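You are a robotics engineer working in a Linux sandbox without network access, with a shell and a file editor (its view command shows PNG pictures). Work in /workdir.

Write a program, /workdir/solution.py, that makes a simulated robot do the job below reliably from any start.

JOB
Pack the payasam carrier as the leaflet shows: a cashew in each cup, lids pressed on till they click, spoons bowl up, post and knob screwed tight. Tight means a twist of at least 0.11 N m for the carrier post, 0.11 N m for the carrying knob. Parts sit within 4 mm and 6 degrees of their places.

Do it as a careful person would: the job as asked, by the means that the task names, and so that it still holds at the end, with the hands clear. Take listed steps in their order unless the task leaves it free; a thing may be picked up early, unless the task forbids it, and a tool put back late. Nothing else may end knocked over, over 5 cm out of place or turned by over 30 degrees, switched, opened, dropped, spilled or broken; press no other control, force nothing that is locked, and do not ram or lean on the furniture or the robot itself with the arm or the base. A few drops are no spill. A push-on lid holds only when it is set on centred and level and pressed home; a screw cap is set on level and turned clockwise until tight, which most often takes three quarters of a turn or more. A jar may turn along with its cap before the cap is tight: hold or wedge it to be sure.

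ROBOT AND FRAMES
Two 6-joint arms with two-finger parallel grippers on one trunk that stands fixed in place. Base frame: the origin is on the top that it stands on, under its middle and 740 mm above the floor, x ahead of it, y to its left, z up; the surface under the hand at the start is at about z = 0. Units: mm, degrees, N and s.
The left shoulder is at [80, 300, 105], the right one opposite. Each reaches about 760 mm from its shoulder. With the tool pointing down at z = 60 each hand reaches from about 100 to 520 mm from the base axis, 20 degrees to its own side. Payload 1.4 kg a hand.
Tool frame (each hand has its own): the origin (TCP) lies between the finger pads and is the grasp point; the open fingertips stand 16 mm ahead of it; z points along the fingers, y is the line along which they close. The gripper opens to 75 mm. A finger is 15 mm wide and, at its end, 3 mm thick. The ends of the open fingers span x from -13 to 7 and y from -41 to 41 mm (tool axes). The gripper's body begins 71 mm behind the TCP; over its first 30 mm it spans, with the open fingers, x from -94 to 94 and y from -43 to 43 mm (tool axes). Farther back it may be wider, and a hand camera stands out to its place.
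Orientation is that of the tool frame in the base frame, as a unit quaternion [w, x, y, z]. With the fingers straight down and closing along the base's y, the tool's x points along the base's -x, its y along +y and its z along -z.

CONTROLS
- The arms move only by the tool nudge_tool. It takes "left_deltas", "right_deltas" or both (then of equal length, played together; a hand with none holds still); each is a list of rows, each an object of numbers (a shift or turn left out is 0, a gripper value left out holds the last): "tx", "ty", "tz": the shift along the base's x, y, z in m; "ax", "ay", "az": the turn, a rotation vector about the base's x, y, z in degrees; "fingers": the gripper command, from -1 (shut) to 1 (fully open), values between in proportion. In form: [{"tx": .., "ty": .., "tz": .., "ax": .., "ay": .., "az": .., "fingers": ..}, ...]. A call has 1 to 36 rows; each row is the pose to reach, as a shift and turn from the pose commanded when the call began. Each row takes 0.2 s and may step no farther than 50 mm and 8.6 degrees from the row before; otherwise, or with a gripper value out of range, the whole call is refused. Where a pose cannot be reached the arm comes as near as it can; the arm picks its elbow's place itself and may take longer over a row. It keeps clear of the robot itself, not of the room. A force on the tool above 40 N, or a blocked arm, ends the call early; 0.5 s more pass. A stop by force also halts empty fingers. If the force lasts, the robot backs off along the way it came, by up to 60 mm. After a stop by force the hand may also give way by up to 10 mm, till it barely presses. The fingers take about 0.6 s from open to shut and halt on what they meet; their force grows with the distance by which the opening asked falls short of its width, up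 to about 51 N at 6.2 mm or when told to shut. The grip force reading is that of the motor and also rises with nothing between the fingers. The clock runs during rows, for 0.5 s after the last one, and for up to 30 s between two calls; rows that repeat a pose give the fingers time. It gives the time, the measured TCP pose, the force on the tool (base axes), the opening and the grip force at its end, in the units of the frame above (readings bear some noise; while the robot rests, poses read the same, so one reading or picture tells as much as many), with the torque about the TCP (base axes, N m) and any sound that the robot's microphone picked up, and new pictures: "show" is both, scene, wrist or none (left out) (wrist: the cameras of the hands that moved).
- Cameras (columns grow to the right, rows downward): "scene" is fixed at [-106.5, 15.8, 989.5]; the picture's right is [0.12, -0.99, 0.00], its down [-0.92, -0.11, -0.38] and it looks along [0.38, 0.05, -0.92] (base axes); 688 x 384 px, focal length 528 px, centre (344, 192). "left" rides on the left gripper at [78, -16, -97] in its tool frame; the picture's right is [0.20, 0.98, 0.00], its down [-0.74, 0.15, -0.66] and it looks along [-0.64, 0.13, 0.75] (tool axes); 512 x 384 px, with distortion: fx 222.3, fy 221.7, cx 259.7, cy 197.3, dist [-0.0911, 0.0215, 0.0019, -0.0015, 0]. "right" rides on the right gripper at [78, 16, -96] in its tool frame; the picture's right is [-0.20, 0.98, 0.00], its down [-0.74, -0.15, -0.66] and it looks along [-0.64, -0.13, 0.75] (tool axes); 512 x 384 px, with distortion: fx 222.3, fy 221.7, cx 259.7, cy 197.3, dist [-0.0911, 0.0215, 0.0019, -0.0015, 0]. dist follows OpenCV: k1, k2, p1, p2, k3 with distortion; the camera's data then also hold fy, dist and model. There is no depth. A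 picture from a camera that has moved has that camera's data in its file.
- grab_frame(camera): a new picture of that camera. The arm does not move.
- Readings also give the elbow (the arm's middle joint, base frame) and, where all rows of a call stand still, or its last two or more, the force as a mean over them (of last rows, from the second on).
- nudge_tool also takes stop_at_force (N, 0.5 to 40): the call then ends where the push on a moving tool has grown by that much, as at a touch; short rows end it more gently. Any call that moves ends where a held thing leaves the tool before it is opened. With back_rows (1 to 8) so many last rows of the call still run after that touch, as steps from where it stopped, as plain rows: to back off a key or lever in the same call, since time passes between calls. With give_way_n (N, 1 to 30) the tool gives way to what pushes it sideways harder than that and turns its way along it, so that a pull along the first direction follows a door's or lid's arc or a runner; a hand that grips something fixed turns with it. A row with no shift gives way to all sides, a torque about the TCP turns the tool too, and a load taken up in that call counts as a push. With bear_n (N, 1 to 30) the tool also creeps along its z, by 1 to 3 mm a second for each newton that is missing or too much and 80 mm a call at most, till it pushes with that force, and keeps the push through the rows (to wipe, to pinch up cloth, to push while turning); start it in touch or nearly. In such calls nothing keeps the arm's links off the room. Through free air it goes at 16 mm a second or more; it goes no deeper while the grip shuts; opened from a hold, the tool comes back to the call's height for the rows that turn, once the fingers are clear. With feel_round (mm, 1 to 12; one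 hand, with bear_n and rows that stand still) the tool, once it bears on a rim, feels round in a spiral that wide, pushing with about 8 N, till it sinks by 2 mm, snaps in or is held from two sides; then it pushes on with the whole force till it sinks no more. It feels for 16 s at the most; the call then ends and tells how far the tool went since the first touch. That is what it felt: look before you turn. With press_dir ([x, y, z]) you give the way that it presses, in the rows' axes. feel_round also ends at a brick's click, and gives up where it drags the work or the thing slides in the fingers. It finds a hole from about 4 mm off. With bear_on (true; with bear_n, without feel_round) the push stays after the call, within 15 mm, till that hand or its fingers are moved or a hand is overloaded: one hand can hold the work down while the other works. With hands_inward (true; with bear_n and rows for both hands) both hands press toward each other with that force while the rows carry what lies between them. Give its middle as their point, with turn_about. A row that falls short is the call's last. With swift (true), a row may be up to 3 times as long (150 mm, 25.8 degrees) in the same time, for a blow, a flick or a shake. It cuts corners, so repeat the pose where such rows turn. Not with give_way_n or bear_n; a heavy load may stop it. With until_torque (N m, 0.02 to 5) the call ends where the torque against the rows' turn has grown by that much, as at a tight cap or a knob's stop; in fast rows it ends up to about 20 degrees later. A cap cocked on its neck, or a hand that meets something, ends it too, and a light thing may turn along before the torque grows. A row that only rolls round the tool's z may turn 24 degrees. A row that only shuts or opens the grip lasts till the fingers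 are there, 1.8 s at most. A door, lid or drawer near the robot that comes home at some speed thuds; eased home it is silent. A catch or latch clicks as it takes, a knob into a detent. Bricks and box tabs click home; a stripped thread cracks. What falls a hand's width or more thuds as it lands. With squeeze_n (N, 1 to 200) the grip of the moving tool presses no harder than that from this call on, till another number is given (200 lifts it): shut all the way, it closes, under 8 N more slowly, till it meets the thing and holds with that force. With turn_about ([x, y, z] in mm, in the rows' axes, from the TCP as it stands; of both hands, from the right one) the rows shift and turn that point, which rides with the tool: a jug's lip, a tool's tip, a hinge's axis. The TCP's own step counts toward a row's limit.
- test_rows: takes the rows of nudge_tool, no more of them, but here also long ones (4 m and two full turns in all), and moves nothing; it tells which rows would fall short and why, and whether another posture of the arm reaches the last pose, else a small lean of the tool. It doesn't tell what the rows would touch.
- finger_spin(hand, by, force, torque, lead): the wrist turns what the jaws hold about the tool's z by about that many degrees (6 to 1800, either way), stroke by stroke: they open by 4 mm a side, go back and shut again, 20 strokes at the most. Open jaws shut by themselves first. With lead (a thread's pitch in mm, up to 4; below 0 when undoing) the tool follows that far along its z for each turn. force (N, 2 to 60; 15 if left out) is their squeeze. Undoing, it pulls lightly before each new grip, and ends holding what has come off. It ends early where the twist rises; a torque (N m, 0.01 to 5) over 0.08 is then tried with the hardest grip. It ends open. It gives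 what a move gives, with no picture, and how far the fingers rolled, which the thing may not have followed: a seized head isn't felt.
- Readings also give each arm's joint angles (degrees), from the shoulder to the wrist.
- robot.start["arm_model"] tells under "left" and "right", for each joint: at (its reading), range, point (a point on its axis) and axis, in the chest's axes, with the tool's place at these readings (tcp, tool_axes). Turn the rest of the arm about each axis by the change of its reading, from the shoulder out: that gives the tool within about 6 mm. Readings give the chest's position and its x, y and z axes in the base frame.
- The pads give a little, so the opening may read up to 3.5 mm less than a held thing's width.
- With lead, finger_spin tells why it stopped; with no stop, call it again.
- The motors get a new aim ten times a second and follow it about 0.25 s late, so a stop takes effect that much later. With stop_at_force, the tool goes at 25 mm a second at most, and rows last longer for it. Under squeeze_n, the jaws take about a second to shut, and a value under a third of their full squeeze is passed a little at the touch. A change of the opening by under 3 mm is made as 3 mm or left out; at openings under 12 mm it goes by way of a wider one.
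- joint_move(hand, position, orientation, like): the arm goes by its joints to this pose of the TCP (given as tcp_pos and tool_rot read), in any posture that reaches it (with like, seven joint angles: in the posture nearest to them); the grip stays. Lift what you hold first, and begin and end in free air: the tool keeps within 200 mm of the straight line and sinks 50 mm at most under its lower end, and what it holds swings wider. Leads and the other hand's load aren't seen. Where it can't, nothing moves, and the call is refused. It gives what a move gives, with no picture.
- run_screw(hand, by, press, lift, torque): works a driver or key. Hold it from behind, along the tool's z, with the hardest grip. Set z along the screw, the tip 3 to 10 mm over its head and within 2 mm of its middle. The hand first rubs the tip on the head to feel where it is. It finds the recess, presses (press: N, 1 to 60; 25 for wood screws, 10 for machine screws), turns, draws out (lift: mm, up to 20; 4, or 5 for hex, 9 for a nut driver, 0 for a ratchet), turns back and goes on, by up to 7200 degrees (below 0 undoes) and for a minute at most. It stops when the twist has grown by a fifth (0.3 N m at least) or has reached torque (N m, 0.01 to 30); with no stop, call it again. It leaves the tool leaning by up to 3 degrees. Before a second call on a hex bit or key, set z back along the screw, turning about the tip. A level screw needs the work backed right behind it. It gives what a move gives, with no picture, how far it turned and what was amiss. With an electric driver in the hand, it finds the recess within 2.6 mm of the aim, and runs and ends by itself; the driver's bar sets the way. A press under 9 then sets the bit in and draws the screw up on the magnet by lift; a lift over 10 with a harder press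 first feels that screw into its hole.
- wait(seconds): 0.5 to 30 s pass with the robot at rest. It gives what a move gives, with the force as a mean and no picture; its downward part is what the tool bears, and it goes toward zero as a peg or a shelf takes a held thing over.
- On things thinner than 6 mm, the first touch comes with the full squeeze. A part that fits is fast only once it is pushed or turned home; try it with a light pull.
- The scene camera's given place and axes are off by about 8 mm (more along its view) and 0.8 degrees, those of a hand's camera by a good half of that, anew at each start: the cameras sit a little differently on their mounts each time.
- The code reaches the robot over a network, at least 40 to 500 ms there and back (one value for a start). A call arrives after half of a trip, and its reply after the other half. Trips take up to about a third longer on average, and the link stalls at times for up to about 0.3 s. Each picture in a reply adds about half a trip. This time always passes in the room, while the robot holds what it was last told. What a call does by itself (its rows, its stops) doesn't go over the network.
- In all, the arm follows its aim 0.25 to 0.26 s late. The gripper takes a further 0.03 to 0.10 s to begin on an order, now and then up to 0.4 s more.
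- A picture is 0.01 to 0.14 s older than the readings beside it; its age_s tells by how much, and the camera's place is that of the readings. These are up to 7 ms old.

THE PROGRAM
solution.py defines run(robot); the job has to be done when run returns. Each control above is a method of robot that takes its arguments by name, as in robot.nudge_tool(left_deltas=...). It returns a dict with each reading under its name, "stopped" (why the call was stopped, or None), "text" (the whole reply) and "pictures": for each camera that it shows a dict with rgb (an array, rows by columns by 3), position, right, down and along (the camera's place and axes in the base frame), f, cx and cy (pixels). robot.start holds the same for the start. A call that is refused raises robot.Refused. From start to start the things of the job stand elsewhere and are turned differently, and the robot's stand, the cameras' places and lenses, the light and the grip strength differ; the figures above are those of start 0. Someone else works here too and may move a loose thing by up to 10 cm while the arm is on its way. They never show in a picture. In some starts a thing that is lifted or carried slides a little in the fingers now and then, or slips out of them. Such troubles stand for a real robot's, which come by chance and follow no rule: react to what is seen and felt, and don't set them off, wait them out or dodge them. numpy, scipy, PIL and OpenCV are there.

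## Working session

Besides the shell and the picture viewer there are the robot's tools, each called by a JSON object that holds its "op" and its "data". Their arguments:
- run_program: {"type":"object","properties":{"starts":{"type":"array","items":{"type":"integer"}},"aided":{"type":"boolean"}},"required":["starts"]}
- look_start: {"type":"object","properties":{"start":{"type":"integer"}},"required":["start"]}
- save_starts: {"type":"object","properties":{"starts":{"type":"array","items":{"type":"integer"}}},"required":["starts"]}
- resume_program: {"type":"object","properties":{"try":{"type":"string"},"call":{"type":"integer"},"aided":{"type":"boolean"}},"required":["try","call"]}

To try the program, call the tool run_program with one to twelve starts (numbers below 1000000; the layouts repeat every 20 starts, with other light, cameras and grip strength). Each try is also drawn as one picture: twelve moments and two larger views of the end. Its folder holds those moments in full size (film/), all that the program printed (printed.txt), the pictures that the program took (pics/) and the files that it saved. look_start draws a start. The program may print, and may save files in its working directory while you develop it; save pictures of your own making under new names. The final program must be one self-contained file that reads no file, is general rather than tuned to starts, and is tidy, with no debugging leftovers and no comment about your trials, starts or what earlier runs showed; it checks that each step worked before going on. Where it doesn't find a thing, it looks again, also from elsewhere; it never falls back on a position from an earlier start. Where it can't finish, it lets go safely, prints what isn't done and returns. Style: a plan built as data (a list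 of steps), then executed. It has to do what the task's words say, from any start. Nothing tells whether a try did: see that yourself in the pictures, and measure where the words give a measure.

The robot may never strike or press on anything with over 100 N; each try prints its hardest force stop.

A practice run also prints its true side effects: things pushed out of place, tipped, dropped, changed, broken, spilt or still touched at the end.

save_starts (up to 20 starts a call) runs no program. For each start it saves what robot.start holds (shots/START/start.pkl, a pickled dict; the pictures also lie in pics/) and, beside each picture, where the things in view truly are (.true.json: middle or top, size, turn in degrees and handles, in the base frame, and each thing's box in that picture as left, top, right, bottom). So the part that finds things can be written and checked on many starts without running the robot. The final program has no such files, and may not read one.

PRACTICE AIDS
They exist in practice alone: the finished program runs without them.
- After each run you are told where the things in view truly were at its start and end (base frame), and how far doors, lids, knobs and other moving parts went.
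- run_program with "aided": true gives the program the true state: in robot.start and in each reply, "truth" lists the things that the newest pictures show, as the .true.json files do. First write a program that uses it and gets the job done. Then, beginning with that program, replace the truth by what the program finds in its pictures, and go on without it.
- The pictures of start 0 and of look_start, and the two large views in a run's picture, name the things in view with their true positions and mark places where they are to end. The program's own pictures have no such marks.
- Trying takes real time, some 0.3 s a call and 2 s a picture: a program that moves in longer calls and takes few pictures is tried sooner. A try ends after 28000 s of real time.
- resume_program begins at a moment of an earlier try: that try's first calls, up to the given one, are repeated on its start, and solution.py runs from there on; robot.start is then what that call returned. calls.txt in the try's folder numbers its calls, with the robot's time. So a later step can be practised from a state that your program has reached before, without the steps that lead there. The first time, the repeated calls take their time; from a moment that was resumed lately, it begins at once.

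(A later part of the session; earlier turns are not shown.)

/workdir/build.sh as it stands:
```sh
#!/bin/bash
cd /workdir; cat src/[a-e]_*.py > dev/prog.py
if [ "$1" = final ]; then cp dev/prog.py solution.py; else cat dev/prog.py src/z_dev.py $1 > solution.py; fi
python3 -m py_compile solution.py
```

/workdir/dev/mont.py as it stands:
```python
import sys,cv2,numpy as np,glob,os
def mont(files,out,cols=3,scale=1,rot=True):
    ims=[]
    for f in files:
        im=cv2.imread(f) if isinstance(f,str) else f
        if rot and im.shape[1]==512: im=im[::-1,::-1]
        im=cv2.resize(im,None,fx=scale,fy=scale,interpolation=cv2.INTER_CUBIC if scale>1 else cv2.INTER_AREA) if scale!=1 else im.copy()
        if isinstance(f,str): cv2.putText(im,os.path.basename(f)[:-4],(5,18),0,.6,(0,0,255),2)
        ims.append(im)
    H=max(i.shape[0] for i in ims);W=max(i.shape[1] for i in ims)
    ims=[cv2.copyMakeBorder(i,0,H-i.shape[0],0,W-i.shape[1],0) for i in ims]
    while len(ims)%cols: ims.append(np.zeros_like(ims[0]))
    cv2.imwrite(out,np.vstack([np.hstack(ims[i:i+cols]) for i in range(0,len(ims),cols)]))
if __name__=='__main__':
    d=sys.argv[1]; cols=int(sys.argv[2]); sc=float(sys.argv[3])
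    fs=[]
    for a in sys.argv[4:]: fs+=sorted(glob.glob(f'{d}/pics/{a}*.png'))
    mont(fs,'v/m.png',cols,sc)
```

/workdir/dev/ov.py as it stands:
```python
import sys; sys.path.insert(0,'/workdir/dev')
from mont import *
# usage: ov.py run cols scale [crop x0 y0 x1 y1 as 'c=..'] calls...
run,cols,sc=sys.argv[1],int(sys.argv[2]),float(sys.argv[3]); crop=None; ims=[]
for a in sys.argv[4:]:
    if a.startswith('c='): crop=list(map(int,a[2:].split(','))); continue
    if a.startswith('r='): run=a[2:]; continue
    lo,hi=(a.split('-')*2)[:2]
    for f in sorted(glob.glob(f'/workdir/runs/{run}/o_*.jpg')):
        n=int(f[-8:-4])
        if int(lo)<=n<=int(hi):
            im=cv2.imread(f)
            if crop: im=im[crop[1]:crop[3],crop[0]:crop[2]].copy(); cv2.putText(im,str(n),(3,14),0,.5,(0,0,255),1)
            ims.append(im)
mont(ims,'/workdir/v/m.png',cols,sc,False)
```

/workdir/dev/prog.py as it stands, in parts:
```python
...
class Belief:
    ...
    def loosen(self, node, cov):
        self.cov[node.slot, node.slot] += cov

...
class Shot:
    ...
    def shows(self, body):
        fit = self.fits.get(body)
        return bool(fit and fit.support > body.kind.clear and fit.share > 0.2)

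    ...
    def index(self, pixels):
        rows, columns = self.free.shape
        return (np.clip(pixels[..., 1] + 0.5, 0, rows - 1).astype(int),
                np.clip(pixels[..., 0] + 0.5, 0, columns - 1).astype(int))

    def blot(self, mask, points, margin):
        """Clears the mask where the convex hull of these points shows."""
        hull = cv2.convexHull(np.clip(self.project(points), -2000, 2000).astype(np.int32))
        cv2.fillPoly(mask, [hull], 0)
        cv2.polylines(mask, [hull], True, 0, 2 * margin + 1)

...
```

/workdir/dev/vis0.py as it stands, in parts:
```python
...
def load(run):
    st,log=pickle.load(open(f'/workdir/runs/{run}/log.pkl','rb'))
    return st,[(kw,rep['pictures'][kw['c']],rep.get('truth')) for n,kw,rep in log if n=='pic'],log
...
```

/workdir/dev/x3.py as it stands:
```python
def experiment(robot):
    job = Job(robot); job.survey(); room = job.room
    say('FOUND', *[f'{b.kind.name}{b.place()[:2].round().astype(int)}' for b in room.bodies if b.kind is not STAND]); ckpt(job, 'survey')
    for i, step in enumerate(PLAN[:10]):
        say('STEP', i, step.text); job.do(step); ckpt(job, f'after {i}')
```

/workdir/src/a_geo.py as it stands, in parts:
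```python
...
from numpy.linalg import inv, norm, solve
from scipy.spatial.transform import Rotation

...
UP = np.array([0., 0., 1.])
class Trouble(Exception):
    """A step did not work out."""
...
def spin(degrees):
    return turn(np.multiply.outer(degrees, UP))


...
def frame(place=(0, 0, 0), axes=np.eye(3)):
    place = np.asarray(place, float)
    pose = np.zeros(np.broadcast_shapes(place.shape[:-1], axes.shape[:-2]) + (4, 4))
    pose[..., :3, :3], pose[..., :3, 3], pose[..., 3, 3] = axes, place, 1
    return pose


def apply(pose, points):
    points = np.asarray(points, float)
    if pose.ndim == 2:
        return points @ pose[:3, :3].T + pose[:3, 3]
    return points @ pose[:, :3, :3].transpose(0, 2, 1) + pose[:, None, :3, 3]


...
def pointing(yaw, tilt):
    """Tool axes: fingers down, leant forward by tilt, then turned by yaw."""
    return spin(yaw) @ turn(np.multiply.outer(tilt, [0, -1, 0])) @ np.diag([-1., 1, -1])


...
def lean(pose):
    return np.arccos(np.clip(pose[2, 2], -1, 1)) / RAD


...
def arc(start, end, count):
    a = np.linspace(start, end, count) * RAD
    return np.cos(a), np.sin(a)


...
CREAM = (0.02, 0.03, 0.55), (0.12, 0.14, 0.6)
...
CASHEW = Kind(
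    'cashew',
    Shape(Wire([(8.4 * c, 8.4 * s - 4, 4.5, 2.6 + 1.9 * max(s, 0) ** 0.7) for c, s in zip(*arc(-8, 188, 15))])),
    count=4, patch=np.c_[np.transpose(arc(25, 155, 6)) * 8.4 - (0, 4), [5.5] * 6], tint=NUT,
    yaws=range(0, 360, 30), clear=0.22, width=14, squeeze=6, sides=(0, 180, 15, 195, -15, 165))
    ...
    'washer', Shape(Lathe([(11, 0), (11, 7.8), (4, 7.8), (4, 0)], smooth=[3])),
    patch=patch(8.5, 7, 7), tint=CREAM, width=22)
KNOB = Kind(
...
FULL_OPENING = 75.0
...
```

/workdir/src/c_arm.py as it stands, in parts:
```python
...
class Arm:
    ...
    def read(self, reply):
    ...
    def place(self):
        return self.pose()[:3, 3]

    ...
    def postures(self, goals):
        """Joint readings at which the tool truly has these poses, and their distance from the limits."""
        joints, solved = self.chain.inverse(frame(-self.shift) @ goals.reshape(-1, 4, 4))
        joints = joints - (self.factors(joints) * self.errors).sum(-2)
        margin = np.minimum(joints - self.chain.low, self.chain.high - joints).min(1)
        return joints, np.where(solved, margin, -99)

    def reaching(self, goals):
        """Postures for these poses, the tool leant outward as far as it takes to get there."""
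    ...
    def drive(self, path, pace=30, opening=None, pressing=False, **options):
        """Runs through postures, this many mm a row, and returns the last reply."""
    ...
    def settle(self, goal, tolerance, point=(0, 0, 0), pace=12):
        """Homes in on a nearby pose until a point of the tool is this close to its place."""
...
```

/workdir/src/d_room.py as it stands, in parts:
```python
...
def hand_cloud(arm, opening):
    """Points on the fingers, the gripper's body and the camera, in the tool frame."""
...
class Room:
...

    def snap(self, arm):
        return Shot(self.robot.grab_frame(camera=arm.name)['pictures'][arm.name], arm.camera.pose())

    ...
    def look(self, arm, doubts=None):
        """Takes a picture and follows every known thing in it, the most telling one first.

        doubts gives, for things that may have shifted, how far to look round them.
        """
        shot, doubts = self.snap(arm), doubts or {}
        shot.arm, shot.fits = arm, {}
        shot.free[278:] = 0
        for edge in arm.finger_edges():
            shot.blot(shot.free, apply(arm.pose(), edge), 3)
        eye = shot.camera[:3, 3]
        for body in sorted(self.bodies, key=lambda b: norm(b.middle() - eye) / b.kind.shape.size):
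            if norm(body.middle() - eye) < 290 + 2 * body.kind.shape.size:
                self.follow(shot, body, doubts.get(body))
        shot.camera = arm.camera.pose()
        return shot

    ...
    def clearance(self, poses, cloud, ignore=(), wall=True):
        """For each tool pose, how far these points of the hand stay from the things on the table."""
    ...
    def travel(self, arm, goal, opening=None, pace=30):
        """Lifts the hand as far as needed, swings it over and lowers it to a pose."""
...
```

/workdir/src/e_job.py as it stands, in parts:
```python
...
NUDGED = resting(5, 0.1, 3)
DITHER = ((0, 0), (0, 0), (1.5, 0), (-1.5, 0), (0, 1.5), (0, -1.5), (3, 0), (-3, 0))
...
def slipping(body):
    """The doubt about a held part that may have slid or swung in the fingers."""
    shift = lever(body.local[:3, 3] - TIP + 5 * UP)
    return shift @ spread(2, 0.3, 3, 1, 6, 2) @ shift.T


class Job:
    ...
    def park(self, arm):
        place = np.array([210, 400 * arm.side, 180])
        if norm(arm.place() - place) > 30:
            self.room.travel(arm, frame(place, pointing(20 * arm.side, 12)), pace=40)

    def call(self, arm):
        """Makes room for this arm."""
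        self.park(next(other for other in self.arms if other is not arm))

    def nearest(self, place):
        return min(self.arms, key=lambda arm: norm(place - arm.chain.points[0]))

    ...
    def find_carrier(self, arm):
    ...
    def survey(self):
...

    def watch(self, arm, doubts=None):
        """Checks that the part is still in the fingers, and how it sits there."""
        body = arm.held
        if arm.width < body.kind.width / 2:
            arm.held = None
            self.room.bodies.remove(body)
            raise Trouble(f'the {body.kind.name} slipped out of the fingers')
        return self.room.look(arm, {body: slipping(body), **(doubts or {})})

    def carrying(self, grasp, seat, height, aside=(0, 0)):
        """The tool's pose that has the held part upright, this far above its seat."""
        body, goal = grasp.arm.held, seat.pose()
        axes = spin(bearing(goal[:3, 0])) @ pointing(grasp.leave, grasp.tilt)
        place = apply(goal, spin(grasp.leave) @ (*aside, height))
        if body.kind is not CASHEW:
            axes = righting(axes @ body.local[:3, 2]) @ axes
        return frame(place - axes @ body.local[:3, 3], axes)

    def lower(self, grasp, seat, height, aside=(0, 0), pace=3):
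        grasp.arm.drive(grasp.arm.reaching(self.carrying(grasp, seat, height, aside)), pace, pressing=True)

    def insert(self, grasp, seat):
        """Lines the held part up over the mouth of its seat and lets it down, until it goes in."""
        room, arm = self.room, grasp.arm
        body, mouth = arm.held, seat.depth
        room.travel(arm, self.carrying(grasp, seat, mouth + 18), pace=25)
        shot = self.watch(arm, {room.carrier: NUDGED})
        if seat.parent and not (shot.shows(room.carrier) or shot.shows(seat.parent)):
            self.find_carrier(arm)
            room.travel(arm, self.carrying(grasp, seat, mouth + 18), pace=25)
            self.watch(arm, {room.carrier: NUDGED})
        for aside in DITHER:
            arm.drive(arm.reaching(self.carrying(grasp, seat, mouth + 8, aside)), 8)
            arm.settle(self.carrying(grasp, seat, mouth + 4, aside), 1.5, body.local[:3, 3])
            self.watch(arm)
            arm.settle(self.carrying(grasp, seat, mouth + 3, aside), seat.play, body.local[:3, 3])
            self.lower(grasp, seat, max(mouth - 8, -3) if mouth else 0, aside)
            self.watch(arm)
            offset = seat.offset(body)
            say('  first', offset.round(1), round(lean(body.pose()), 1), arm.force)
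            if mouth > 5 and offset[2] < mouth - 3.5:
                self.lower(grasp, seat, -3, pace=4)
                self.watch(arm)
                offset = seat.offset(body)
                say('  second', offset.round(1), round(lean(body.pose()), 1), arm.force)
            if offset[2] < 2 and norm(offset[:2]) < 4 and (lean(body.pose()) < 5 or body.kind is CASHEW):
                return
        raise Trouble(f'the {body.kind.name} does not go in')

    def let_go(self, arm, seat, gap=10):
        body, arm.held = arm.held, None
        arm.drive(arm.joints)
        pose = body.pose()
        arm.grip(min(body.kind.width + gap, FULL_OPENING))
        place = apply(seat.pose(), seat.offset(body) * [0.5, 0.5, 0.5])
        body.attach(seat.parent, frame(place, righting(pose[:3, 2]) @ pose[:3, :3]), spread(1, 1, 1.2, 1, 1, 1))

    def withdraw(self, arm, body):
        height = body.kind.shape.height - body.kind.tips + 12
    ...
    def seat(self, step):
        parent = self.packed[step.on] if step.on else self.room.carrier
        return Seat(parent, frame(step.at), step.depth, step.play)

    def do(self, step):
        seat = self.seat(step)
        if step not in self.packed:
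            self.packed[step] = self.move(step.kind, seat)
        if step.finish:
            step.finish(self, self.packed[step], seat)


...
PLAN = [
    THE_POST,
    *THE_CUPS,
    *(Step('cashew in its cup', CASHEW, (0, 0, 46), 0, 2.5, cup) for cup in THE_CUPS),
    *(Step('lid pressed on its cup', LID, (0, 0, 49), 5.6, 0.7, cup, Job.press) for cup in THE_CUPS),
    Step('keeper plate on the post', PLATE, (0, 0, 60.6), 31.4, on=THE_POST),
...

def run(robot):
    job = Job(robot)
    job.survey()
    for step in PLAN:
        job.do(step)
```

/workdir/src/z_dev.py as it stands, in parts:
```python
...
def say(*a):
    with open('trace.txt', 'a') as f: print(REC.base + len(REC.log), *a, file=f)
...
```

```bash
cd /workdir; cat > dev/tr.sh <<'E'
#!/bin/bash
# tr.sh run from to [pattern to drop]
awk -v a=$2 -v b=$3 '$1+0>=a && $1+0<=b' /workdir/runs/$1/trace.txt | sed 's/  */ /g; s/\[ /[/g; s/ \]/]/g; s/np.float64//g' | grep -v -E "${4:-XXXX}" | cut -c1-${W:-170}
E
chmod +x dev/tr.sh; dev/tr.sh 013_start0 69 125; echo; dev/tr.sh 013_start12 69 400 'look|settle|CKPT'
```

```text
69 look r [-0. 0.4 0.2] carrier:0.39/0.6
69 FOUND carrier[312 69] plate[265 -280] cup[227 221] cup[230 317] cup[362 338] cup[404 260] lid[335 -94] lid[254 -94] lid[251 -181] lid[335 -181] knob[356 -306] washer[3
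69 CKPT survey
69 STEP 0 post screwed on the stud
69 ROUTE post [410. -300. 4.] [312. 69. 12.] 0.0 right 10.0 0.0 60.0 direct
71 look r [2.6 0.1 0.7] spoon:0.56/0.8>[1.1 0.9 -0.2 0.7 0.8 -2.9] post:0.52/1.0>[1.6 1.7 0. -0. 0. 0.] spoon:0.62/0.8>[-3.1 -0.5 -0.1 0.6 3.6 2.2] spoon:0.33/0.7>[2.6 0.
74 settle 2 [-0.1 -2.5 0.8] -> [-0.4 0.9 0.5] [-0. -0.1 0.1]
75 look r [0.2 0. 1.4] post:0.55/1.0
80 settle 4 [-0.4 0.8 3.] -> [-0.4 0.4 -0.5] [0.1 -0.1 -0.]
81 look r [0.1 -0. 1.2]
81 settle 0 [-0.3 0.6 0.7] -> [-0.3 0.6 0.7] [0.4 -0.3 0.]
85 look r [0.8 0. 0.3] post:0.57/0.5
85 width 16.9
87 look r [-2.6 0.5 -1.5] carrier:0.42/0.8 post:0.51/0.5
90 settle 2 [-1.5 2. 4.3] -> [1.4 -0.5 1.1] [0.2 -0.1 -0.1]
91 look r [1.6 -1.4 0.1] carrier:0.43/0.8 post:0.44/0.5
99 settle 8 [2.8 -2.7 2.5] -> [1.8 2.4 3.2] [0.9 -0.5 -0.1]
101 look r [0.3 -0.4 0.6] carrier:0.43/0.8 post:0.50/0.5
101 first [1.3 0.3 8.1] 1.1 [1.5 2.5 6.9]
105 settle 3 [0.7 -0.3 -1.5] -> [-0.5 -1.5 -1.4] [-0.3 0.2 -0.]
106 look r [0.1 -0.5 -0.9] carrier:0.43/0.8 post:0.48/0.5
109 settle 3 [-0.5 -2.3 -1.3] -> [-0.2 0.2 0.5] [0. -0.1 0.1]
111 look r [0.8 -0.6 0.5] carrier:0.41/0.8 post:0.47/0.5
111 first [-1.4 -2.1 2.3] 0.1 [-0.1 -0.6 2.9]
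113 settle 1 [-3.1 -4.2 -6.6] -> [-0.2 0.6 1.] [-0.1 0.2 -0.1]
114 look r [0.4 -0.4 0.1] carrier:0.43/0.8 post:0.44/0.5
116 settle 2 [0.2 0. 2.2] -> [0.4 0.6 0.2] [0.4 -0.3 0.]
118 look r [-0. -0.3 0.] carrier:0.43/0.8 post:0.45/0.5
118 first [1.1 1.7 8.5] 1.0 [2.5 3.8 6.1]
120 settle 1 [-0.9 -0.6 3.3] -> [-0.2 -0.2 0.6] [-0.1 0.1 -0.1]
121 look r [0.3 -0. 0.3] carrier:0.44/0.8 post:0.46/0.5
125 settle 4 [0.2 -0.2 2.] -> [0. -0.2 0.2] [-0.1 0. -0.]

69 FOUND carrier[313 19] plate[265 -335] cup[266 281] cup[287 191] cup[374 191] cup[374 281] lid[254 -145] lid[335 -145] lid[335 -232] lid[254 -229] knob[354 -358] washer
69 STEP 0 post screwed on the stud
69 ROUTE post [410. -350. 4.] [313. 19. 12.] 0.0 right 10.0 350.0 50.0 direct
83 width 16.9
91 first [-0.3 -0.6 0.4] 0.2 [1.7 3. 4.5]
93 second [-0.2 -0.6 0.2] 0.1 [3.4 5.1 7.6]
97 placed [-0.2 -0.2 -0.] 0.0
97 SWING left 0.0 52.189930415465085 -117.81006958453492
107 stroke 170 16.9 [-0.29 -0.08 -0.52] 0.9 [0.04 0.04 0.02] [315.2 18.8 -0.1] -0.1
118 stroke 171 16.9 [-0.24 -0.04 -0.77] 0.8 [0.02 0.03 0.02] [315.2 18.6 -0.1] -0.2
127 stroke 169 16.9 [-0.28 -0.06 -1.42] 0.8 [0.04 0.02 -0.04] [315.2 18.6 -0.1] -0.2
136 stroke 169 16.9 [-0.27 -0.05 -2.15] 0.7 [0.03 0.08 0.03] [315.5 18.3 -0.1] -0.2
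145 stroke 169 16.9 [-0.27 -0.06 -2.79] 0.8 [0.03 0.09 -0.01] [315.7 18.3 -0.] -0.2
154 stroke 170 16.9 [-0.32 0.02 -3.3] 0.8 [0.01 0.06 0.04] [315.8 18.3 -0.] -0.2
163 stroke 170 16.9 [-0.33 0.09 -3.89] 0.8 [0.03 0.08 0.02] [315.7 18.2 -0.] -0.2
172 stroke 169 16.9 [-0.31 0.09 -4.25] 0.8 [-0.02 0.1 0.05] [316. 18. -0.] -0.2
179 ! stopped in row 16 (left hand): the torque grew by the amount asked; the commanded pose is now the measured one []
181 stroke 72 16.9 [-0.28 -0.05 -4.62] 0.7 [0.02 0. -0.08] [315.3 18.4 0.] -0.3
188 ! stopped in row 3 (left hand): the torque grew by the amount asked; the commanded pose is now the measured one []
190 stroke 6 16.9 [-0.14 -0.06 -4.76] 0.8 [0. 0.02 -0.07] [315.2 18.4 0.] -0.2
192 STEP 1 cup in its ring
192 ROUTE cup [375. 188. 4.] [355. 59. 6.] 0.3 left 10.0 340.0 350.0 direct
206 width 51.1
217 first [0.1 -0.2 6.1] 0.1 [-0.2 -1.2 1.8]
219 second [0.2 -0.1 1.6] 0.2 [0.7 0.2 3.]
223 placed [-0.5 -0.1 1.6] 0.8
223 STEP 2 cup in its ring
223 ROUTE cup [375. 278. 4.] [355. -22. 6.] 0.0 left 10.0 0.0 310.0 direct
240 width 51.5
249 first [0.2 0.5 6.] 0.1 [-0.4 -0.6 -0.1]
251 second [0. 0.7 1.] 0.1 [2.5 -1.9 3.8]
255 placed [-0.4 0.8 0.9] 1.1
255 STEP 3 cup in its ring
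255 ROUTE cup [266. 280. 4.] [275. 59. 6.] 0.0 left 10.0 350.0 310.0 direct
267 width 50.8
275 first [-1.4 0.6 4.5] 0.4 [0.3 0.4 1.4]
277 second [-1.1 0.5 1.5] 0.3 [1. -2. 4.9]
281 placed [-0.8 0.5 1.2] 0.4
281 STEP 4 cup in its ring
281 ROUTE cup [287. 191. 4.] [274. -21. 7.] 0.2 left 10.0 330.0 280.0 direct
283 Traceback (most recent call last):
```

```bash
cd /workdir; dev/tr.sh 013_start0 126 165 'look|settle'; cat > dev/jl.py <<'E'
import sys,pickle,numpy as np
np.set_printoptions(suppress=True,linewidth=200,precision=1,floatmode='fixed',sign=' ')
run,a,b=sys.argv[1],int(sys.argv[2]),int(sys.argv[3]); base=int(sys.argv[4]) if len(sys.argv)>4 else 0
st,log=pickle.load(open(f'/workdir/runs/{run}/log.pkl','rb')); last={h:st for h in('left','right')}
for i,(n,k,r) in enumerate(log,1+base):
    for h in last:
        if h+'_deltas' in k:
            if a<=i<=b:
                row=k[h+'_deltas'][-1]; p=last[h]
                print(i,len(k[h+'_deltas']),'cmd',np.array([row['tx'],row['ty'],row['tz']])*1000,'got',np.subtract(r[h+'_tcp_pos'],p[h+'_tcp_pos']),'dJ',np.subtract(r[h+'_joint angles'],p[h+'_joint angles'])[[0,1,3,4,5,6]],'F',np.array(r[h+'_ft_force']))
            last[h]=r
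E
python3 dev/jl.py 013_start0 88 118;  python3 dev/ov.py 013_start0 6 1 c=250,120,500,480 87-118
```

```text
127 first [-1.6 -2.7 2.8] 0.5 [5.1 7. 3.7]
137 first [-0.3 0.7 8.5] 0.7 [4.5 7.4 8.8]
147 first [1. -0.3 8.6] 0.6 [4.9 6.2 6.8]
158 first [0.9 2. 8.7] 0.2 [4.2 5.5 5.4]
163 first [-1.6 -2.5 2.6] 0.1 [1.8 4.4 1.1]
163 Traceback (most recent call last):
88 1 cmd [ 2.8  1.3 -1.9] got [ 2.4  1.7 -0.4] dJ [-0.2 -1.7  2.9 -3.2 -0.3  0.0] F [ 3.5  7.8  2.1]
89 1 cmd [  3.0  -2.9 -10.5] got [ 3.4 -2.7 -0.8] dJ [-0.5  0.1  0.0  0.1  0.2 -0.3] F [-0.9 -1.3 -0.1]
90 1 cmd [-2.9  1.9 -3.7] got [-1.5  1.3 -2.9] dJ [ 0.2  0.4  0.0 -0.1  0.0  0.3] F [-4.6 -6.3 -3.2]
92 1 cmd [-4.7  4.1 -2.6] got [-1.5  0.9 -2.7] dJ [ 0.2  0.4 -0.1  0.0 -0.1  0.2] F [-3.5 -6.7 -2.3]
93 1 cmd [ 0.5  5.7  0.1] got [-2.1  3.0 -0.2] dJ [ 0.4  0.4 -0.5  0.2 -0.1  0.0] F [-4.0 -8.0 -3.1]
94 1 cmd [ 4.5 -2.8  0.0] got [ 1.3 -1.0 -0.2] dJ [-0.2  0.0 -0.1  0.0  0.0  0.0] F [ 0.8 -0.2  0.7]
95 1 cmd [ 0.5 -3.3  6.1] got [ 0.2 -1.2 -0.4] dJ [-0.2 -0.2  0.5 -0.1 -0.2 -0.1] F [ 2.8  6.0  1.7]
96 1 cmd [ 1.4 -0.2  0.0] got [ 0.2  0.0  0.0] dJ [ 0.0  0.0  0.0 -0.1  0.1  0.0] F [ 3.0  6.3  2.3]
97 1 cmd [ 4.0  0.7  4.3] got [ 1.0 -0.5  0.0] dJ [-0.1  0.0  0.0  0.0  0.1 -0.1] F [-4.7 -6.0 -4.1]
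98 1 cmd [-0.1  0.2  1.2] got [ 2.3  2.7  1.9] dJ [ 0.0 -0.1 -0.2 -0.6  0.1  0.0] F [ 4.2  8.0  1.2]
99 1 cmd [-4.0 -2.3 -0.2] got [-0.9 -0.9  2.7] dJ [ 0.0 -0.6  0.4 -0.1 -0.2  0.1] F [ 4.7  7.9  1.7]
100 5 cmd [ -3.7  -1.3 -24.2] got [-2.2 -0.6 -4.4] dJ [ 0.2 -0.6  2.1 -1.4  0.1 -0.1] F [ 1.5  2.5  6.9]
102 1 cmd [-1.2  1.8 15.4] got [-0.4  0.4  0.4] dJ [ 0.1  1.7 -3.1  2.6  0.2  0.0] F [ -5.3 -11.1  -4.6]
103 1 cmd [-4.7 -2.9  5.0] got [-2.1 -1.9  0.1] dJ [ 0.0 -0.1  0.2  0.5 -0.3  0.0] F [ 1.8  3.1 -0.3]
104 1 cmd [ 2.4  3.5  0.1] got [ 0.5  0.6 -0.9] dJ [ 0.0 -0.1  0.3 -0.5  0.1  0.0] F [ 3.9  6.1  1.3]
105 1 cmd [ 3.0  1.8  4.2] got [ 0.4 -0.2  0.4] dJ [ 0.0  0.0  0.0  0.0  0.1  0.0] F [ 1.4  2.5 -1.6]
107 1 cmd [ 0.2  1.8  1.4] got [ 0.9  0.6  1.2] dJ [ 0.0 -0.2  0.0 -0.2  0.0  0.0] F [-4.5 -4.6 -4.6]
108 1 cmd [-0.3  1.1  0.0] got [ 0.2  1.6  0.5] dJ [ 0.0  0.0  0.0 -0.3  0.0  0.0] F [ 1.2 -0.8 -1.2]
109 1 cmd [-2.1 -2.2 -0.1] got [-1.1 -0.3  0.3] dJ [ 0.2 -0.1 -0.1  0.2  0.1  0.0] F [-1.0 -3.8 -3.4]
110 4 cmd [  1.3  -4.5 -24.4] got [-0.8 -2.1 -7.8] dJ [-0.2 -0.6  2.8 -2.0 -0.2  0.0] F [-0.1 -0.6  2.9]
112 2 cmd [  1.0   2.1  19.1] got [ 0.1 -0.3  1.1] dJ [ 0.0  1.8 -3.3  2.9  0.0  0.0] F [-0.9 -1.0 -2.8]
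113 1 cmd [  4.8   6.7  11.7] got [ 3.2  3.1  7.8] dJ [-0.1  0.0 -1.7  0.6  0.0  0.3] F [-2.9 -5.8 -4.7]
115 1 cmd [-0.7 -1.7 -4.2] got [ 1.7  4.0  3.0] dJ [ 0.1 -0.6  0.4 -1.3  0.0 -0.2] F [ 5.6  7.0  1.4]
116 1 cmd [ -4.1  -6.0 -13.1] got [-3.1 -3.2 -5.5] dJ [ 0.1 -0.2  1.5 -0.3  0.1  0.0] F [ 0.5 -0.5  0.5]
117 4 cmd [ 1.2  2.1 -9.4] got [ 0.6 -0.6 -0.3] dJ [-0.1 -0.6  1.1 -0.9  0.0  0.1] F [ 2.5  3.8  6.1]
```

View /workdir/v/m.png

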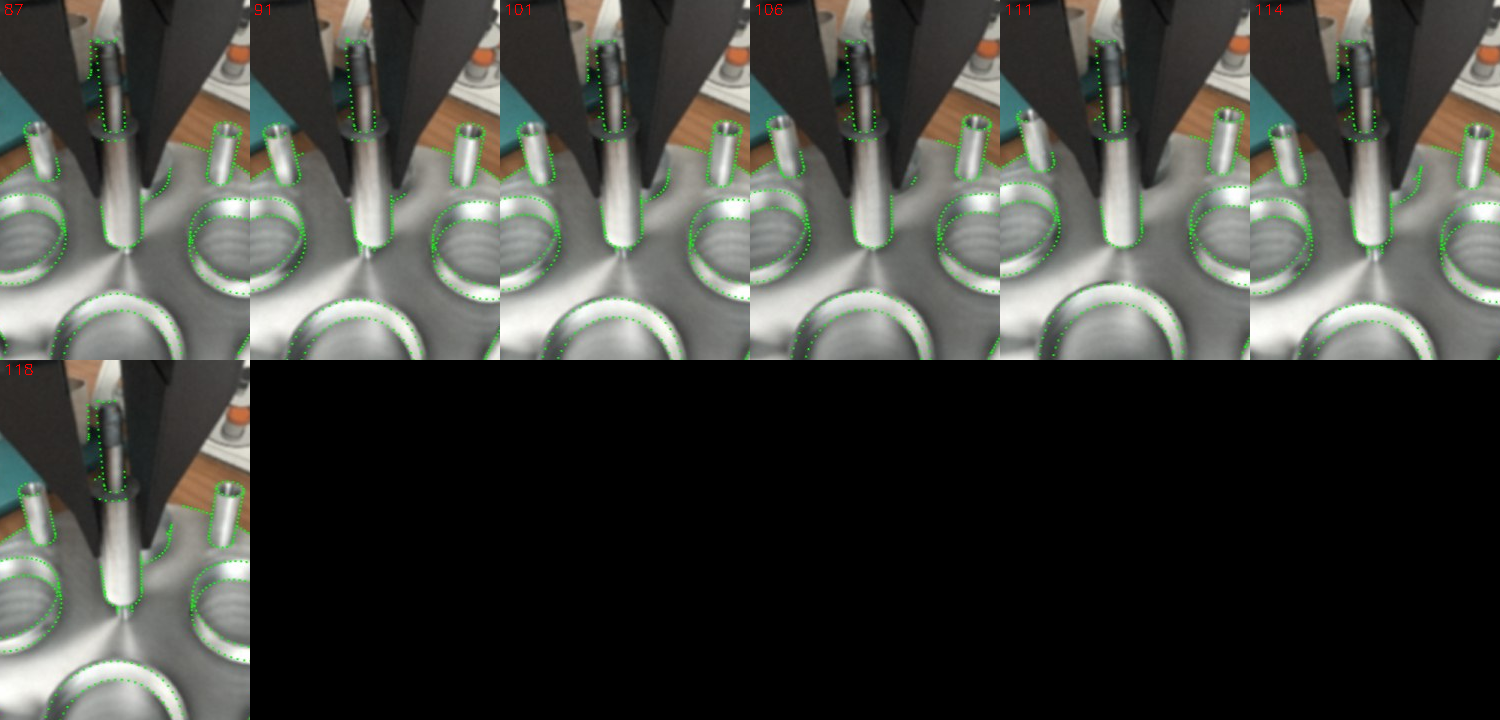

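```bash
cd /workdir; python3 dev/ov.py 013_start0 6 2.2 c=310,130,425,420 81 85 87 r=013_start12 79-85; dev/tr.sh 013_start12 70 91 
```

```text
71 look r [2.3 -0.7 -0.9] spoon:0.42/0.8>[0.6 0.9 -0.1 0.6 3.2 3.9] spoon:0.57/0.8>[-4.4 -1.5 0.2 -0.4 4.9 3.3] post:0.54/1.0 spoon:0.49/0.5>[-2. 1.6 -0. 1.8 3.7 -0.4] kn
72 settle 0 [-0.3 0.1 -0.4] -> [-0.3 0.1 -0.4] [-0.1 0.2 -0.1]
73 look r [0.2 0.3 0.2] post:0.57/1.0
78 settle 4 [0. -0.2 4.4] -> [0.2 0.9 0.2] [-0.1 0. 0.2]
79 look r [0.5 -0.4 0.7]
79 settle 0 [0.7 0.5 1.] -> [0.7 0.5 1.] [-0.1 -0.1 0.1]
83 look r [0.2 0.2 -0.3] post:0.50/0.5
83 width 16.9
85 look r [-0.3 0.1 -0.6] carrier:0.39/0.7 post:0.54/0.6
87 settle 1 [0. -0.5 2.4] -> [-1.3 -0. -1.1] [0.2 0. 0.3]
88 look r [0.2 -0.3 -0.2] carrier:0.41/0.7 post:0.51/0.5
89 settle 1 [-0.9 -0.2 -0.7] -> [-0.5 -0.1 -1.] [-0.2 0. 0.4]
91 look r [0.2 0.3 0.8] carrier:0.41/0.7 post:0.49/0.5
91 first [-0.3 -0.6 0.4] 0.2 [1.7 3. 4.5]
```

View /workdir/v/m.png

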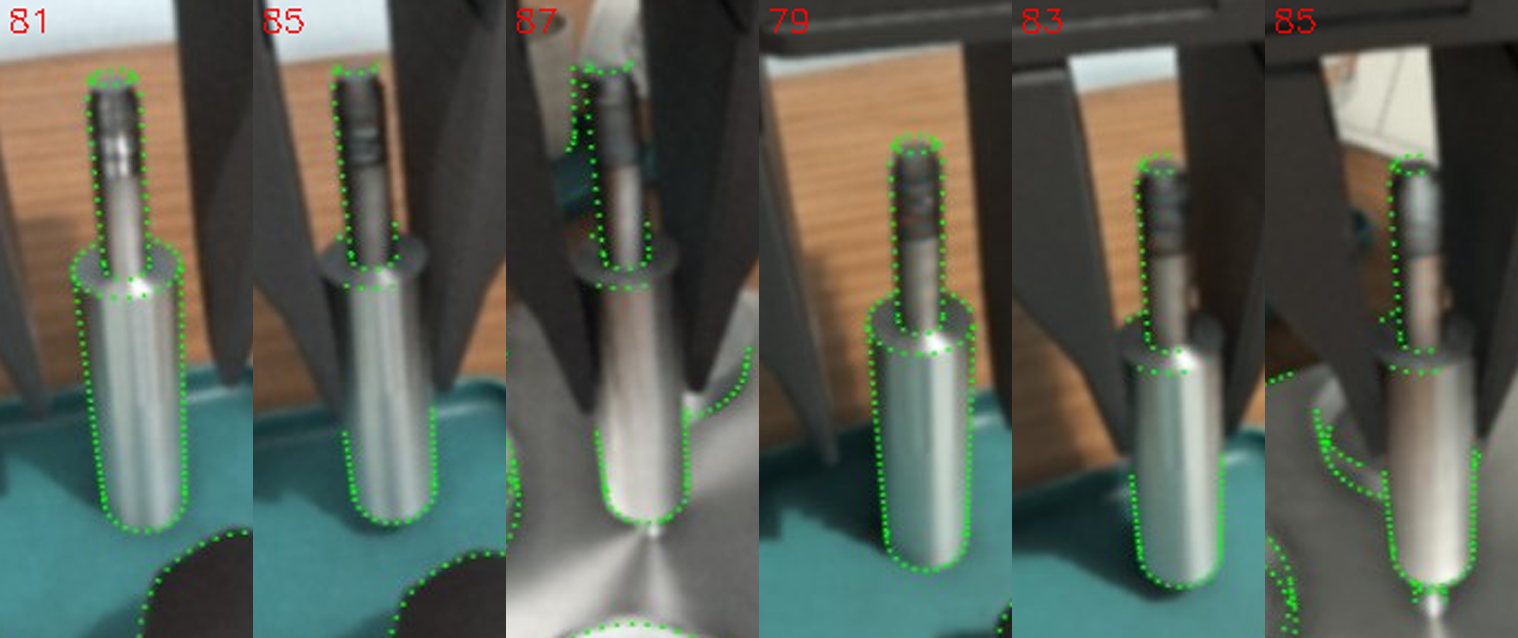

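```bash
cd /workdir; cat > dev/ed.py <<'E'
def sub(f,a,b,n=1):
    f='/workdir/src/'+f; s=open(f).read(); assert s.count(a)>=1,(f,a); open(f,'w').write(s.replace(a,b) if n==0 else s.replace(a,b,n))
def cut(f,a,b,new):
    f='/workdir/src/'+f; s=open(f).read(); i=s.index(a); j=s.index(b,i+1) if b else len(s); open(f,'w').write(s[:i]+new+s[j:])
E
python3 - <<'E'
import sys; sys.path.insert(0,'dev')
from ed import *
sub('d_room.py','''    def snap(self, arm):''','''    def other(self, arm):
        return self.arms[arm is self.arms[0]]

    def snap(self, arm):''')
sub('d_room.py','''        eye = shot.camera[:3, 3]
        for body in sorted(self.bodies''','''        eye, other = shot.camera[:3, 3], self.other(arm)
        cloud, beside = hand_cloud(other, other.width), apply(inv(other.pose()), eye)[1]
        for part in (cloud[:, 2] < -60, (cloud[:, 2] > -60) & (cloud[:, 1] * beside > 0)):
            points = apply(other.pose(), cloud[part])
            if apply(inv(shot.camera), points)[:, 2].min() > 40:
                shot.blot(shot.free, points, 1)
        for body in sorted(self.bodies''')
cut('e_job.py','    def call(self, arm):','    def nearest(','''    def call(self, arm):
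        """Makes room for this arm."""
        self.park(self.room.other(arm))

''')
cut('e_job.py','    def watch(self','    def carrying(','''    def watch(self, arm, helper=None, doubts=None):
        """Checks that the part is still in the fingers and how it sits there, from two sides if there is a helper."""
        room, body = self.room, arm.held
        if arm.width < body.kind.width / 2:
            arm.held = None
            room.bodies.remove(body)
            raise Trouble(f'the {body.kind.name} slipped out of the fingers')
        doubts = {body: slipping(body), **(doubts or {})}
        room.belief.loosen(body, slipping(body) * (0.15 if helper else 0.01))
        shot = room.look(arm, doubts)
        if helper:
            room.look(helper, doubts)
        return shot

    def bring_helper(self, grasp, seat):
        """Sets the idle hand where its camera sees the seat from the side; None if there is no such place."""
        room, helper = self.room, self.room.other(grasp.arm)
        target = seat.pose()[:3, 3]
        busy = np.vstack([apply(self.carrying(grasp, seat, height), hand_cloud(grasp.arm, grasp.arm.width + 15))
                          for height in (0, seat.depth + 30, seat.depth + 70)])
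        cloud, heading = hand_cloud(helper, FULL_OPENING), helper.heading(target)
        poses = np.array([frame(target * [1, 1, 0] + spin(heading + yaw) @ (-back, 0, 0) + height * UP,
                                pointing(heading + yaw, tilt))
                          for back in (95, 115, 135, 160, 190) for height in (125, 150)
                          for tilt in (45, 35, 25, 15) for yaw in (0, 20, -20)])
        for pose in poses[helper.postures(poses)[1] > 5]:
            if cdist(apply(pose, cloud), busy).min() > 35 and room.clearance(pose, cloud)[0] > 18:
                room.travel(helper, pose, FULL_OPENING, pace=35)
                return helper

''')
cut('e_job.py','    def lower(self','    def let_go(','''    def lower(self, grasp, seat, height, aside=(0, 0), pace=3):
        grasp.arm.drive(grasp.arm.reaching(self.carrying(grasp, seat, height, aside)), pace, pressing=True)

    def stir(self, grasp, seat, height):
        """Circles under light pressure, to let the part find its mouth."""
        ways = [(r * c, r * s) for r, c, s in zip((1.5, 2, 2, 2, 2, 2, 2, 0), *arc(0, 420, 8))]
        grasp.arm.drive(grasp.arm.reaching(np.array([self.carrying(grasp, seat, height, way) for way in ways])),
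                        1.5, pressing=True)

    def insert(self, grasp, seat):
        """Lines the held part up over the mouth of its seat and lets it down, until it goes in."""
        room, arm = self.room, grasp.arm
        body, mouth = arm.held, seat.depth
        room.travel(arm, self.carrying(grasp, seat, mouth + 18), pace=25)
        shot = self.watch(arm, doubts={room.carrier: NUDGED})
        if seat.parent and not (shot.shows(room.carrier) or shot.shows(seat.parent)):
            self.find_carrier(arm)
            room.travel(arm, self.carrying(grasp, seat, mouth + 18), pace=25)
            self.watch(arm, doubts={room.carrier: NUDGED})
        helper = self.bring_helper(grasp, seat) if seat.play < 2 else None
        self.watch(arm, helper)
        for aside in DITHER:
            arm.drive(arm.reaching(self.carrying(grasp, seat, mouth + 8, aside)), 8)
            arm.settle(self.carrying(grasp, seat, mouth + 4, aside), 1.8, body.local[:3, 3])
            self.watch(arm, helper)
            arm.settle(self.carrying(grasp, seat, mouth + 3, aside), seat.play, body.local[:3, 3])
            probe = max(mouth - 8, -3) if mouth else 0
            self.lower(grasp, seat, probe, aside)
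            say('  first', seat.offset(body).round(1), round(lean(body.pose()), 1), arm.force)
            if mouth > 5 and seat.offset(body)[2] > mouth - 3:
                self.stir(grasp, seat, probe)
                say('  stirred', seat.offset(body).round(1), round(lean(body.pose()), 1), arm.force)
            self.watch(arm, helper)
            offset = seat.offset(body)
            say('  seen', offset.round(1), round(lean(body.pose()), 1))
            if mouth > 5 and 1 < offset[2] < mouth - 2.5:
                self.lower(grasp, seat, -4, pace=4)
                self.watch(arm, helper)
                offset = seat.offset(body)
                say('  second', offset.round(1), round(lean(body.pose()), 1), arm.force)
            if offset[2] < 2.5 and norm(offset[:2]) < 4 and (lean(body.pose()) < 5 or body.kind is CASHEW):
                return
        raise Trouble(f'the {body.kind.name} does not go in')

''')
cut('e_job.py','def run(robot):',None,'''def run(robot):
    job = Job(robot)
    job.survey()
    for step in PLAN:
        job.attempt(step)
''')
sub('e_job.py','''    def do(self, step):''','''    def attempt(self, step):
        for _ in range(5):
            try:
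                return self.do(step)
            except Trouble as trouble:
                say('TROUBLE', trouble)
                if any(arm.held for arm in self.arms):
                    raise
        raise Trouble('gave up')

    def do(self, step):''')
sub('a_geo.py','from scipy.spatial.transform','from scipy.spatial.distance import cdist\nfrom scipy.spatial.transform')
sub('a_geo.py',"tint=CREAM, width=22)","tint=CREAM, width=22, squeeze=40)")
E
sed -i 's/job.do(step)/job.attempt(step)/' dev/x3.py; ./build.sh dev/x3.py
```

```text
(no output)
```

{"op": "run_program", "data": {"starts": [0,12], "aided": true}}

```text
start 0: the program ran to its end; ended at 277 s after 247 calls; force stops 0; side effects: pc post is still touched; picture: runs/014_start0/film.png
truly, at the start (base frame, mm): carrier base middle [315.0, 70.0, 22.0], turned -90.0 degrees; payasam cup middle [228.0, 220.0, 32.0], turned -132.0 degrees; payasam spoon middle [414.0, -90.0, 56.0], turned -90.0 degrees; payasam cup middle [231.0, 319.0, 32.0], turned 126.0 degrees; fried cashew middle [300.0, 354.0, 9.0], turned -56.0 degrees; payasam spoon middle [414.0, -140.0, 56.0], turned -90.0 degrees; payasam cup middle [406.0, 261.0, 32.0], turned -168.0 degrees; fried cashew middle [306.0, 434.0, 9.0], turned 56.0 degrees; payasam spoon middle [414.0, -190.0, 56.0], turned -90.0 degrees; payasam cup middle [364.0, 337.0, 32.0], turned 93.0 degrees; fried cashew middle [313.0, 249.0, 9.0], turned 26.0 degrees; payasam spoon middle [414.0, -240.0, 56.0], turned -90.0 degrees; keeper plate middle [265.0, -283.0, 10.0], turned 90.0 degrees; thick washer middle [368.0, -262.0, 8.0], turned -164.0 degrees; cup lid middle [253.0, -95.0, 10.0], turned 90.0 degrees; cup lid middle [253.0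, -180.0, 10.0], turned 90.0 degrees
truly, at the end (base frame, mm): carrier base middle [315.0, 70.0, 22.0], turned -90.0 degrees; payasam cup middle [228.0, 220.0, 32.0], turned -132.0 degrees; payasam spoon middle [414.0, -90.0, 56.0], turned -90.0 degrees; payasam cup middle [231.0, 319.0, 32.0], turned 126.0 degrees; fried cashew middle [300.0, 354.0, 9.0], turned -56.0 degrees; payasam spoon middle [414.0, -140.0, 56.0], turned -90.0 degrees; payasam cup middle [406.0, 261.0, 32.0], turned -168.0 degrees; fried cashew middle [306.0, 434.0, 9.0], turned 56.0 degrees; payasam spoon middle [414.0, -190.0, 56.0], turned -90.0 degrees; payasam cup middle [364.0, 337.0, 32.0], turned 93.0 degrees; fried cashew middle [313.0, 249.0, 9.0], turned 26.0 degrees; payasam spoon middle [414.0, -240.0, 56.0], turned -90.0 degrees; keeper plate middle [265.0, -283.0, 10.0], turned 90.0 degrees; cup lid middle [253.0, -95.0, 10.0], turned 90.0 degrees; cup lid middle [337.0, -95.0, 10.0], turned 90.0 degrees; cup lid middle [337.0, -180.0, 10.0], turned 90.0 degrees
  say('STEP', i, step.text); job.attempt(step); ckpt(job, f'after {i}')
                               ~~~~~~~~~~~^^^^^^
  File "solution.py", line 1438, in attempt
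    return self.do(step)
           ~~~~~~~^^^^^^
  File "solution.py", line 1448, in do
    self.packed[step] = self.move(step.kind, seat)
                        ~~~~~~~~~^^^^^^^^^^^^^^^^^
  File "solution.py", line 1345, in move
    self.insert(grasp, stop)
    ~~~~~~~~~~~^^^^^^^^^^^^^
  File "solution.py", line 1322, in insert
    raise Trouble(f'the {body.kind.name} does not go in')
<run_path>.Trouble: the post does not go in

real 245 cpu 28

start 12: the program ran to its end; ended at 573 s after 357 calls; force stops 0; side effects: none; picture: runs/014_start12/film.png
truly, at the start (base frame, mm): carrier base middle [315.0, 20.0, 22.0], turned -90.0 degrees; payasam cup middle [287.0, 192.0, 32.0], turned 122.0 degrees; payasam spoon middle [414.0, -140.0, 56.0], turned -90.0 degrees; payasam cup middle [265.0, 280.0, 32.0], turned 90.0 degrees; fried cashew middle [223.0, 341.0, 9.0], turned 4.0 degrees; payasam spoon middle [414.0, -190.0, 56.0], turned -90.0 degrees; payasam cup middle [375.0, 190.0, 32.0], turned 90.0 degrees; fried cashew middle [320.0, 304.0, 9.0], turned 25.0 degrees; payasam spoon middle [414.0, -240.0, 56.0], turned -90.0 degrees; payasam cup middle [375.0, 280.0, 32.0], turned 90.0 degrees; fried cashew middle [428.0, 318.0, 9.0], turned 134.0 degrees; payasam spoon middle [414.0, -290.0, 56.0], turned -90.0 degrees; keeper plate middle [265.0, -333.0, 10.0], turned 90.0 degrees; thick washer middle [350.0, -298.0, 8.0], turned 90.0 degrees; cup lid middle [253.0, -145.0, 10.0], turned 90.0 degrees; cup lid middle [253.0, -230.0, 10.0], turned 90.0 degrees
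truly, at the end (base frame, mm): carrier base middle [315.0, 20.0, 22.0], turned -90.0 degrees; payasam cup middle [274.0, -21.0, 35.0], turned 71.0 degrees; fried cashew middle [247.0, 375.0, 9.0], turned 90.0 degrees; payasam spoon middle [414.0, -140.0, 56.0], turned -90.0 degrees; payasam cup middle [275.0, 60.0, 35.0], turned 50.0 degrees; fried cashew middle [223.0, 341.0, 9.0], turned 4.0 degrees; payasam spoon middle [414.0, -190.0, 56.0], turned -90.0 degrees; payasam cup middle [355.0, 60.0, 35.0], turned 100.0 degrees; fried cashew middle [320.0, 304.0, 9.0], turned 25.0 degrees; payasam spoon middle [414.0, -240.0, 56.0], turned -90.0 degrees; payasam cup middle [355.0, -19.0, 35.0], turned 40.0 degrees; fried cashew middle [428.0, 318.0, 9.0], turned 134.0 degrees; payasam spoon middle [414.0, -290.0, 56.0], turned -90.0 degrees; keeper plate middle [265.0, -333.0, 10.0], turned 90.0 degrees; thick washer middle [350.0, -298.0, 8.0], turned 90.0 degrees; cup lid middle [253.0, -145.0, 10.0], turned 90.0 degrees
Traceback (most recent call last):
  File "solution.py", line 1548, in run
    try: globals().get('experiment', _run)(rec)
         ~~~~~~~~~~~~~~~~~~~~~~~~~~~~~~~~~^^^^^
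  File "solution.py", line 1556, in experiment
    say('STEP', i, step.text); job.attempt(step); ckpt(job, f'after {i}')
                               ~~~~~~~~~~~^^^^^^
  File "solution.py", line 1443, in attempt
    raise Trouble('gave up')
<run_path>.Trouble: gave up

real 483 cpu 55
```

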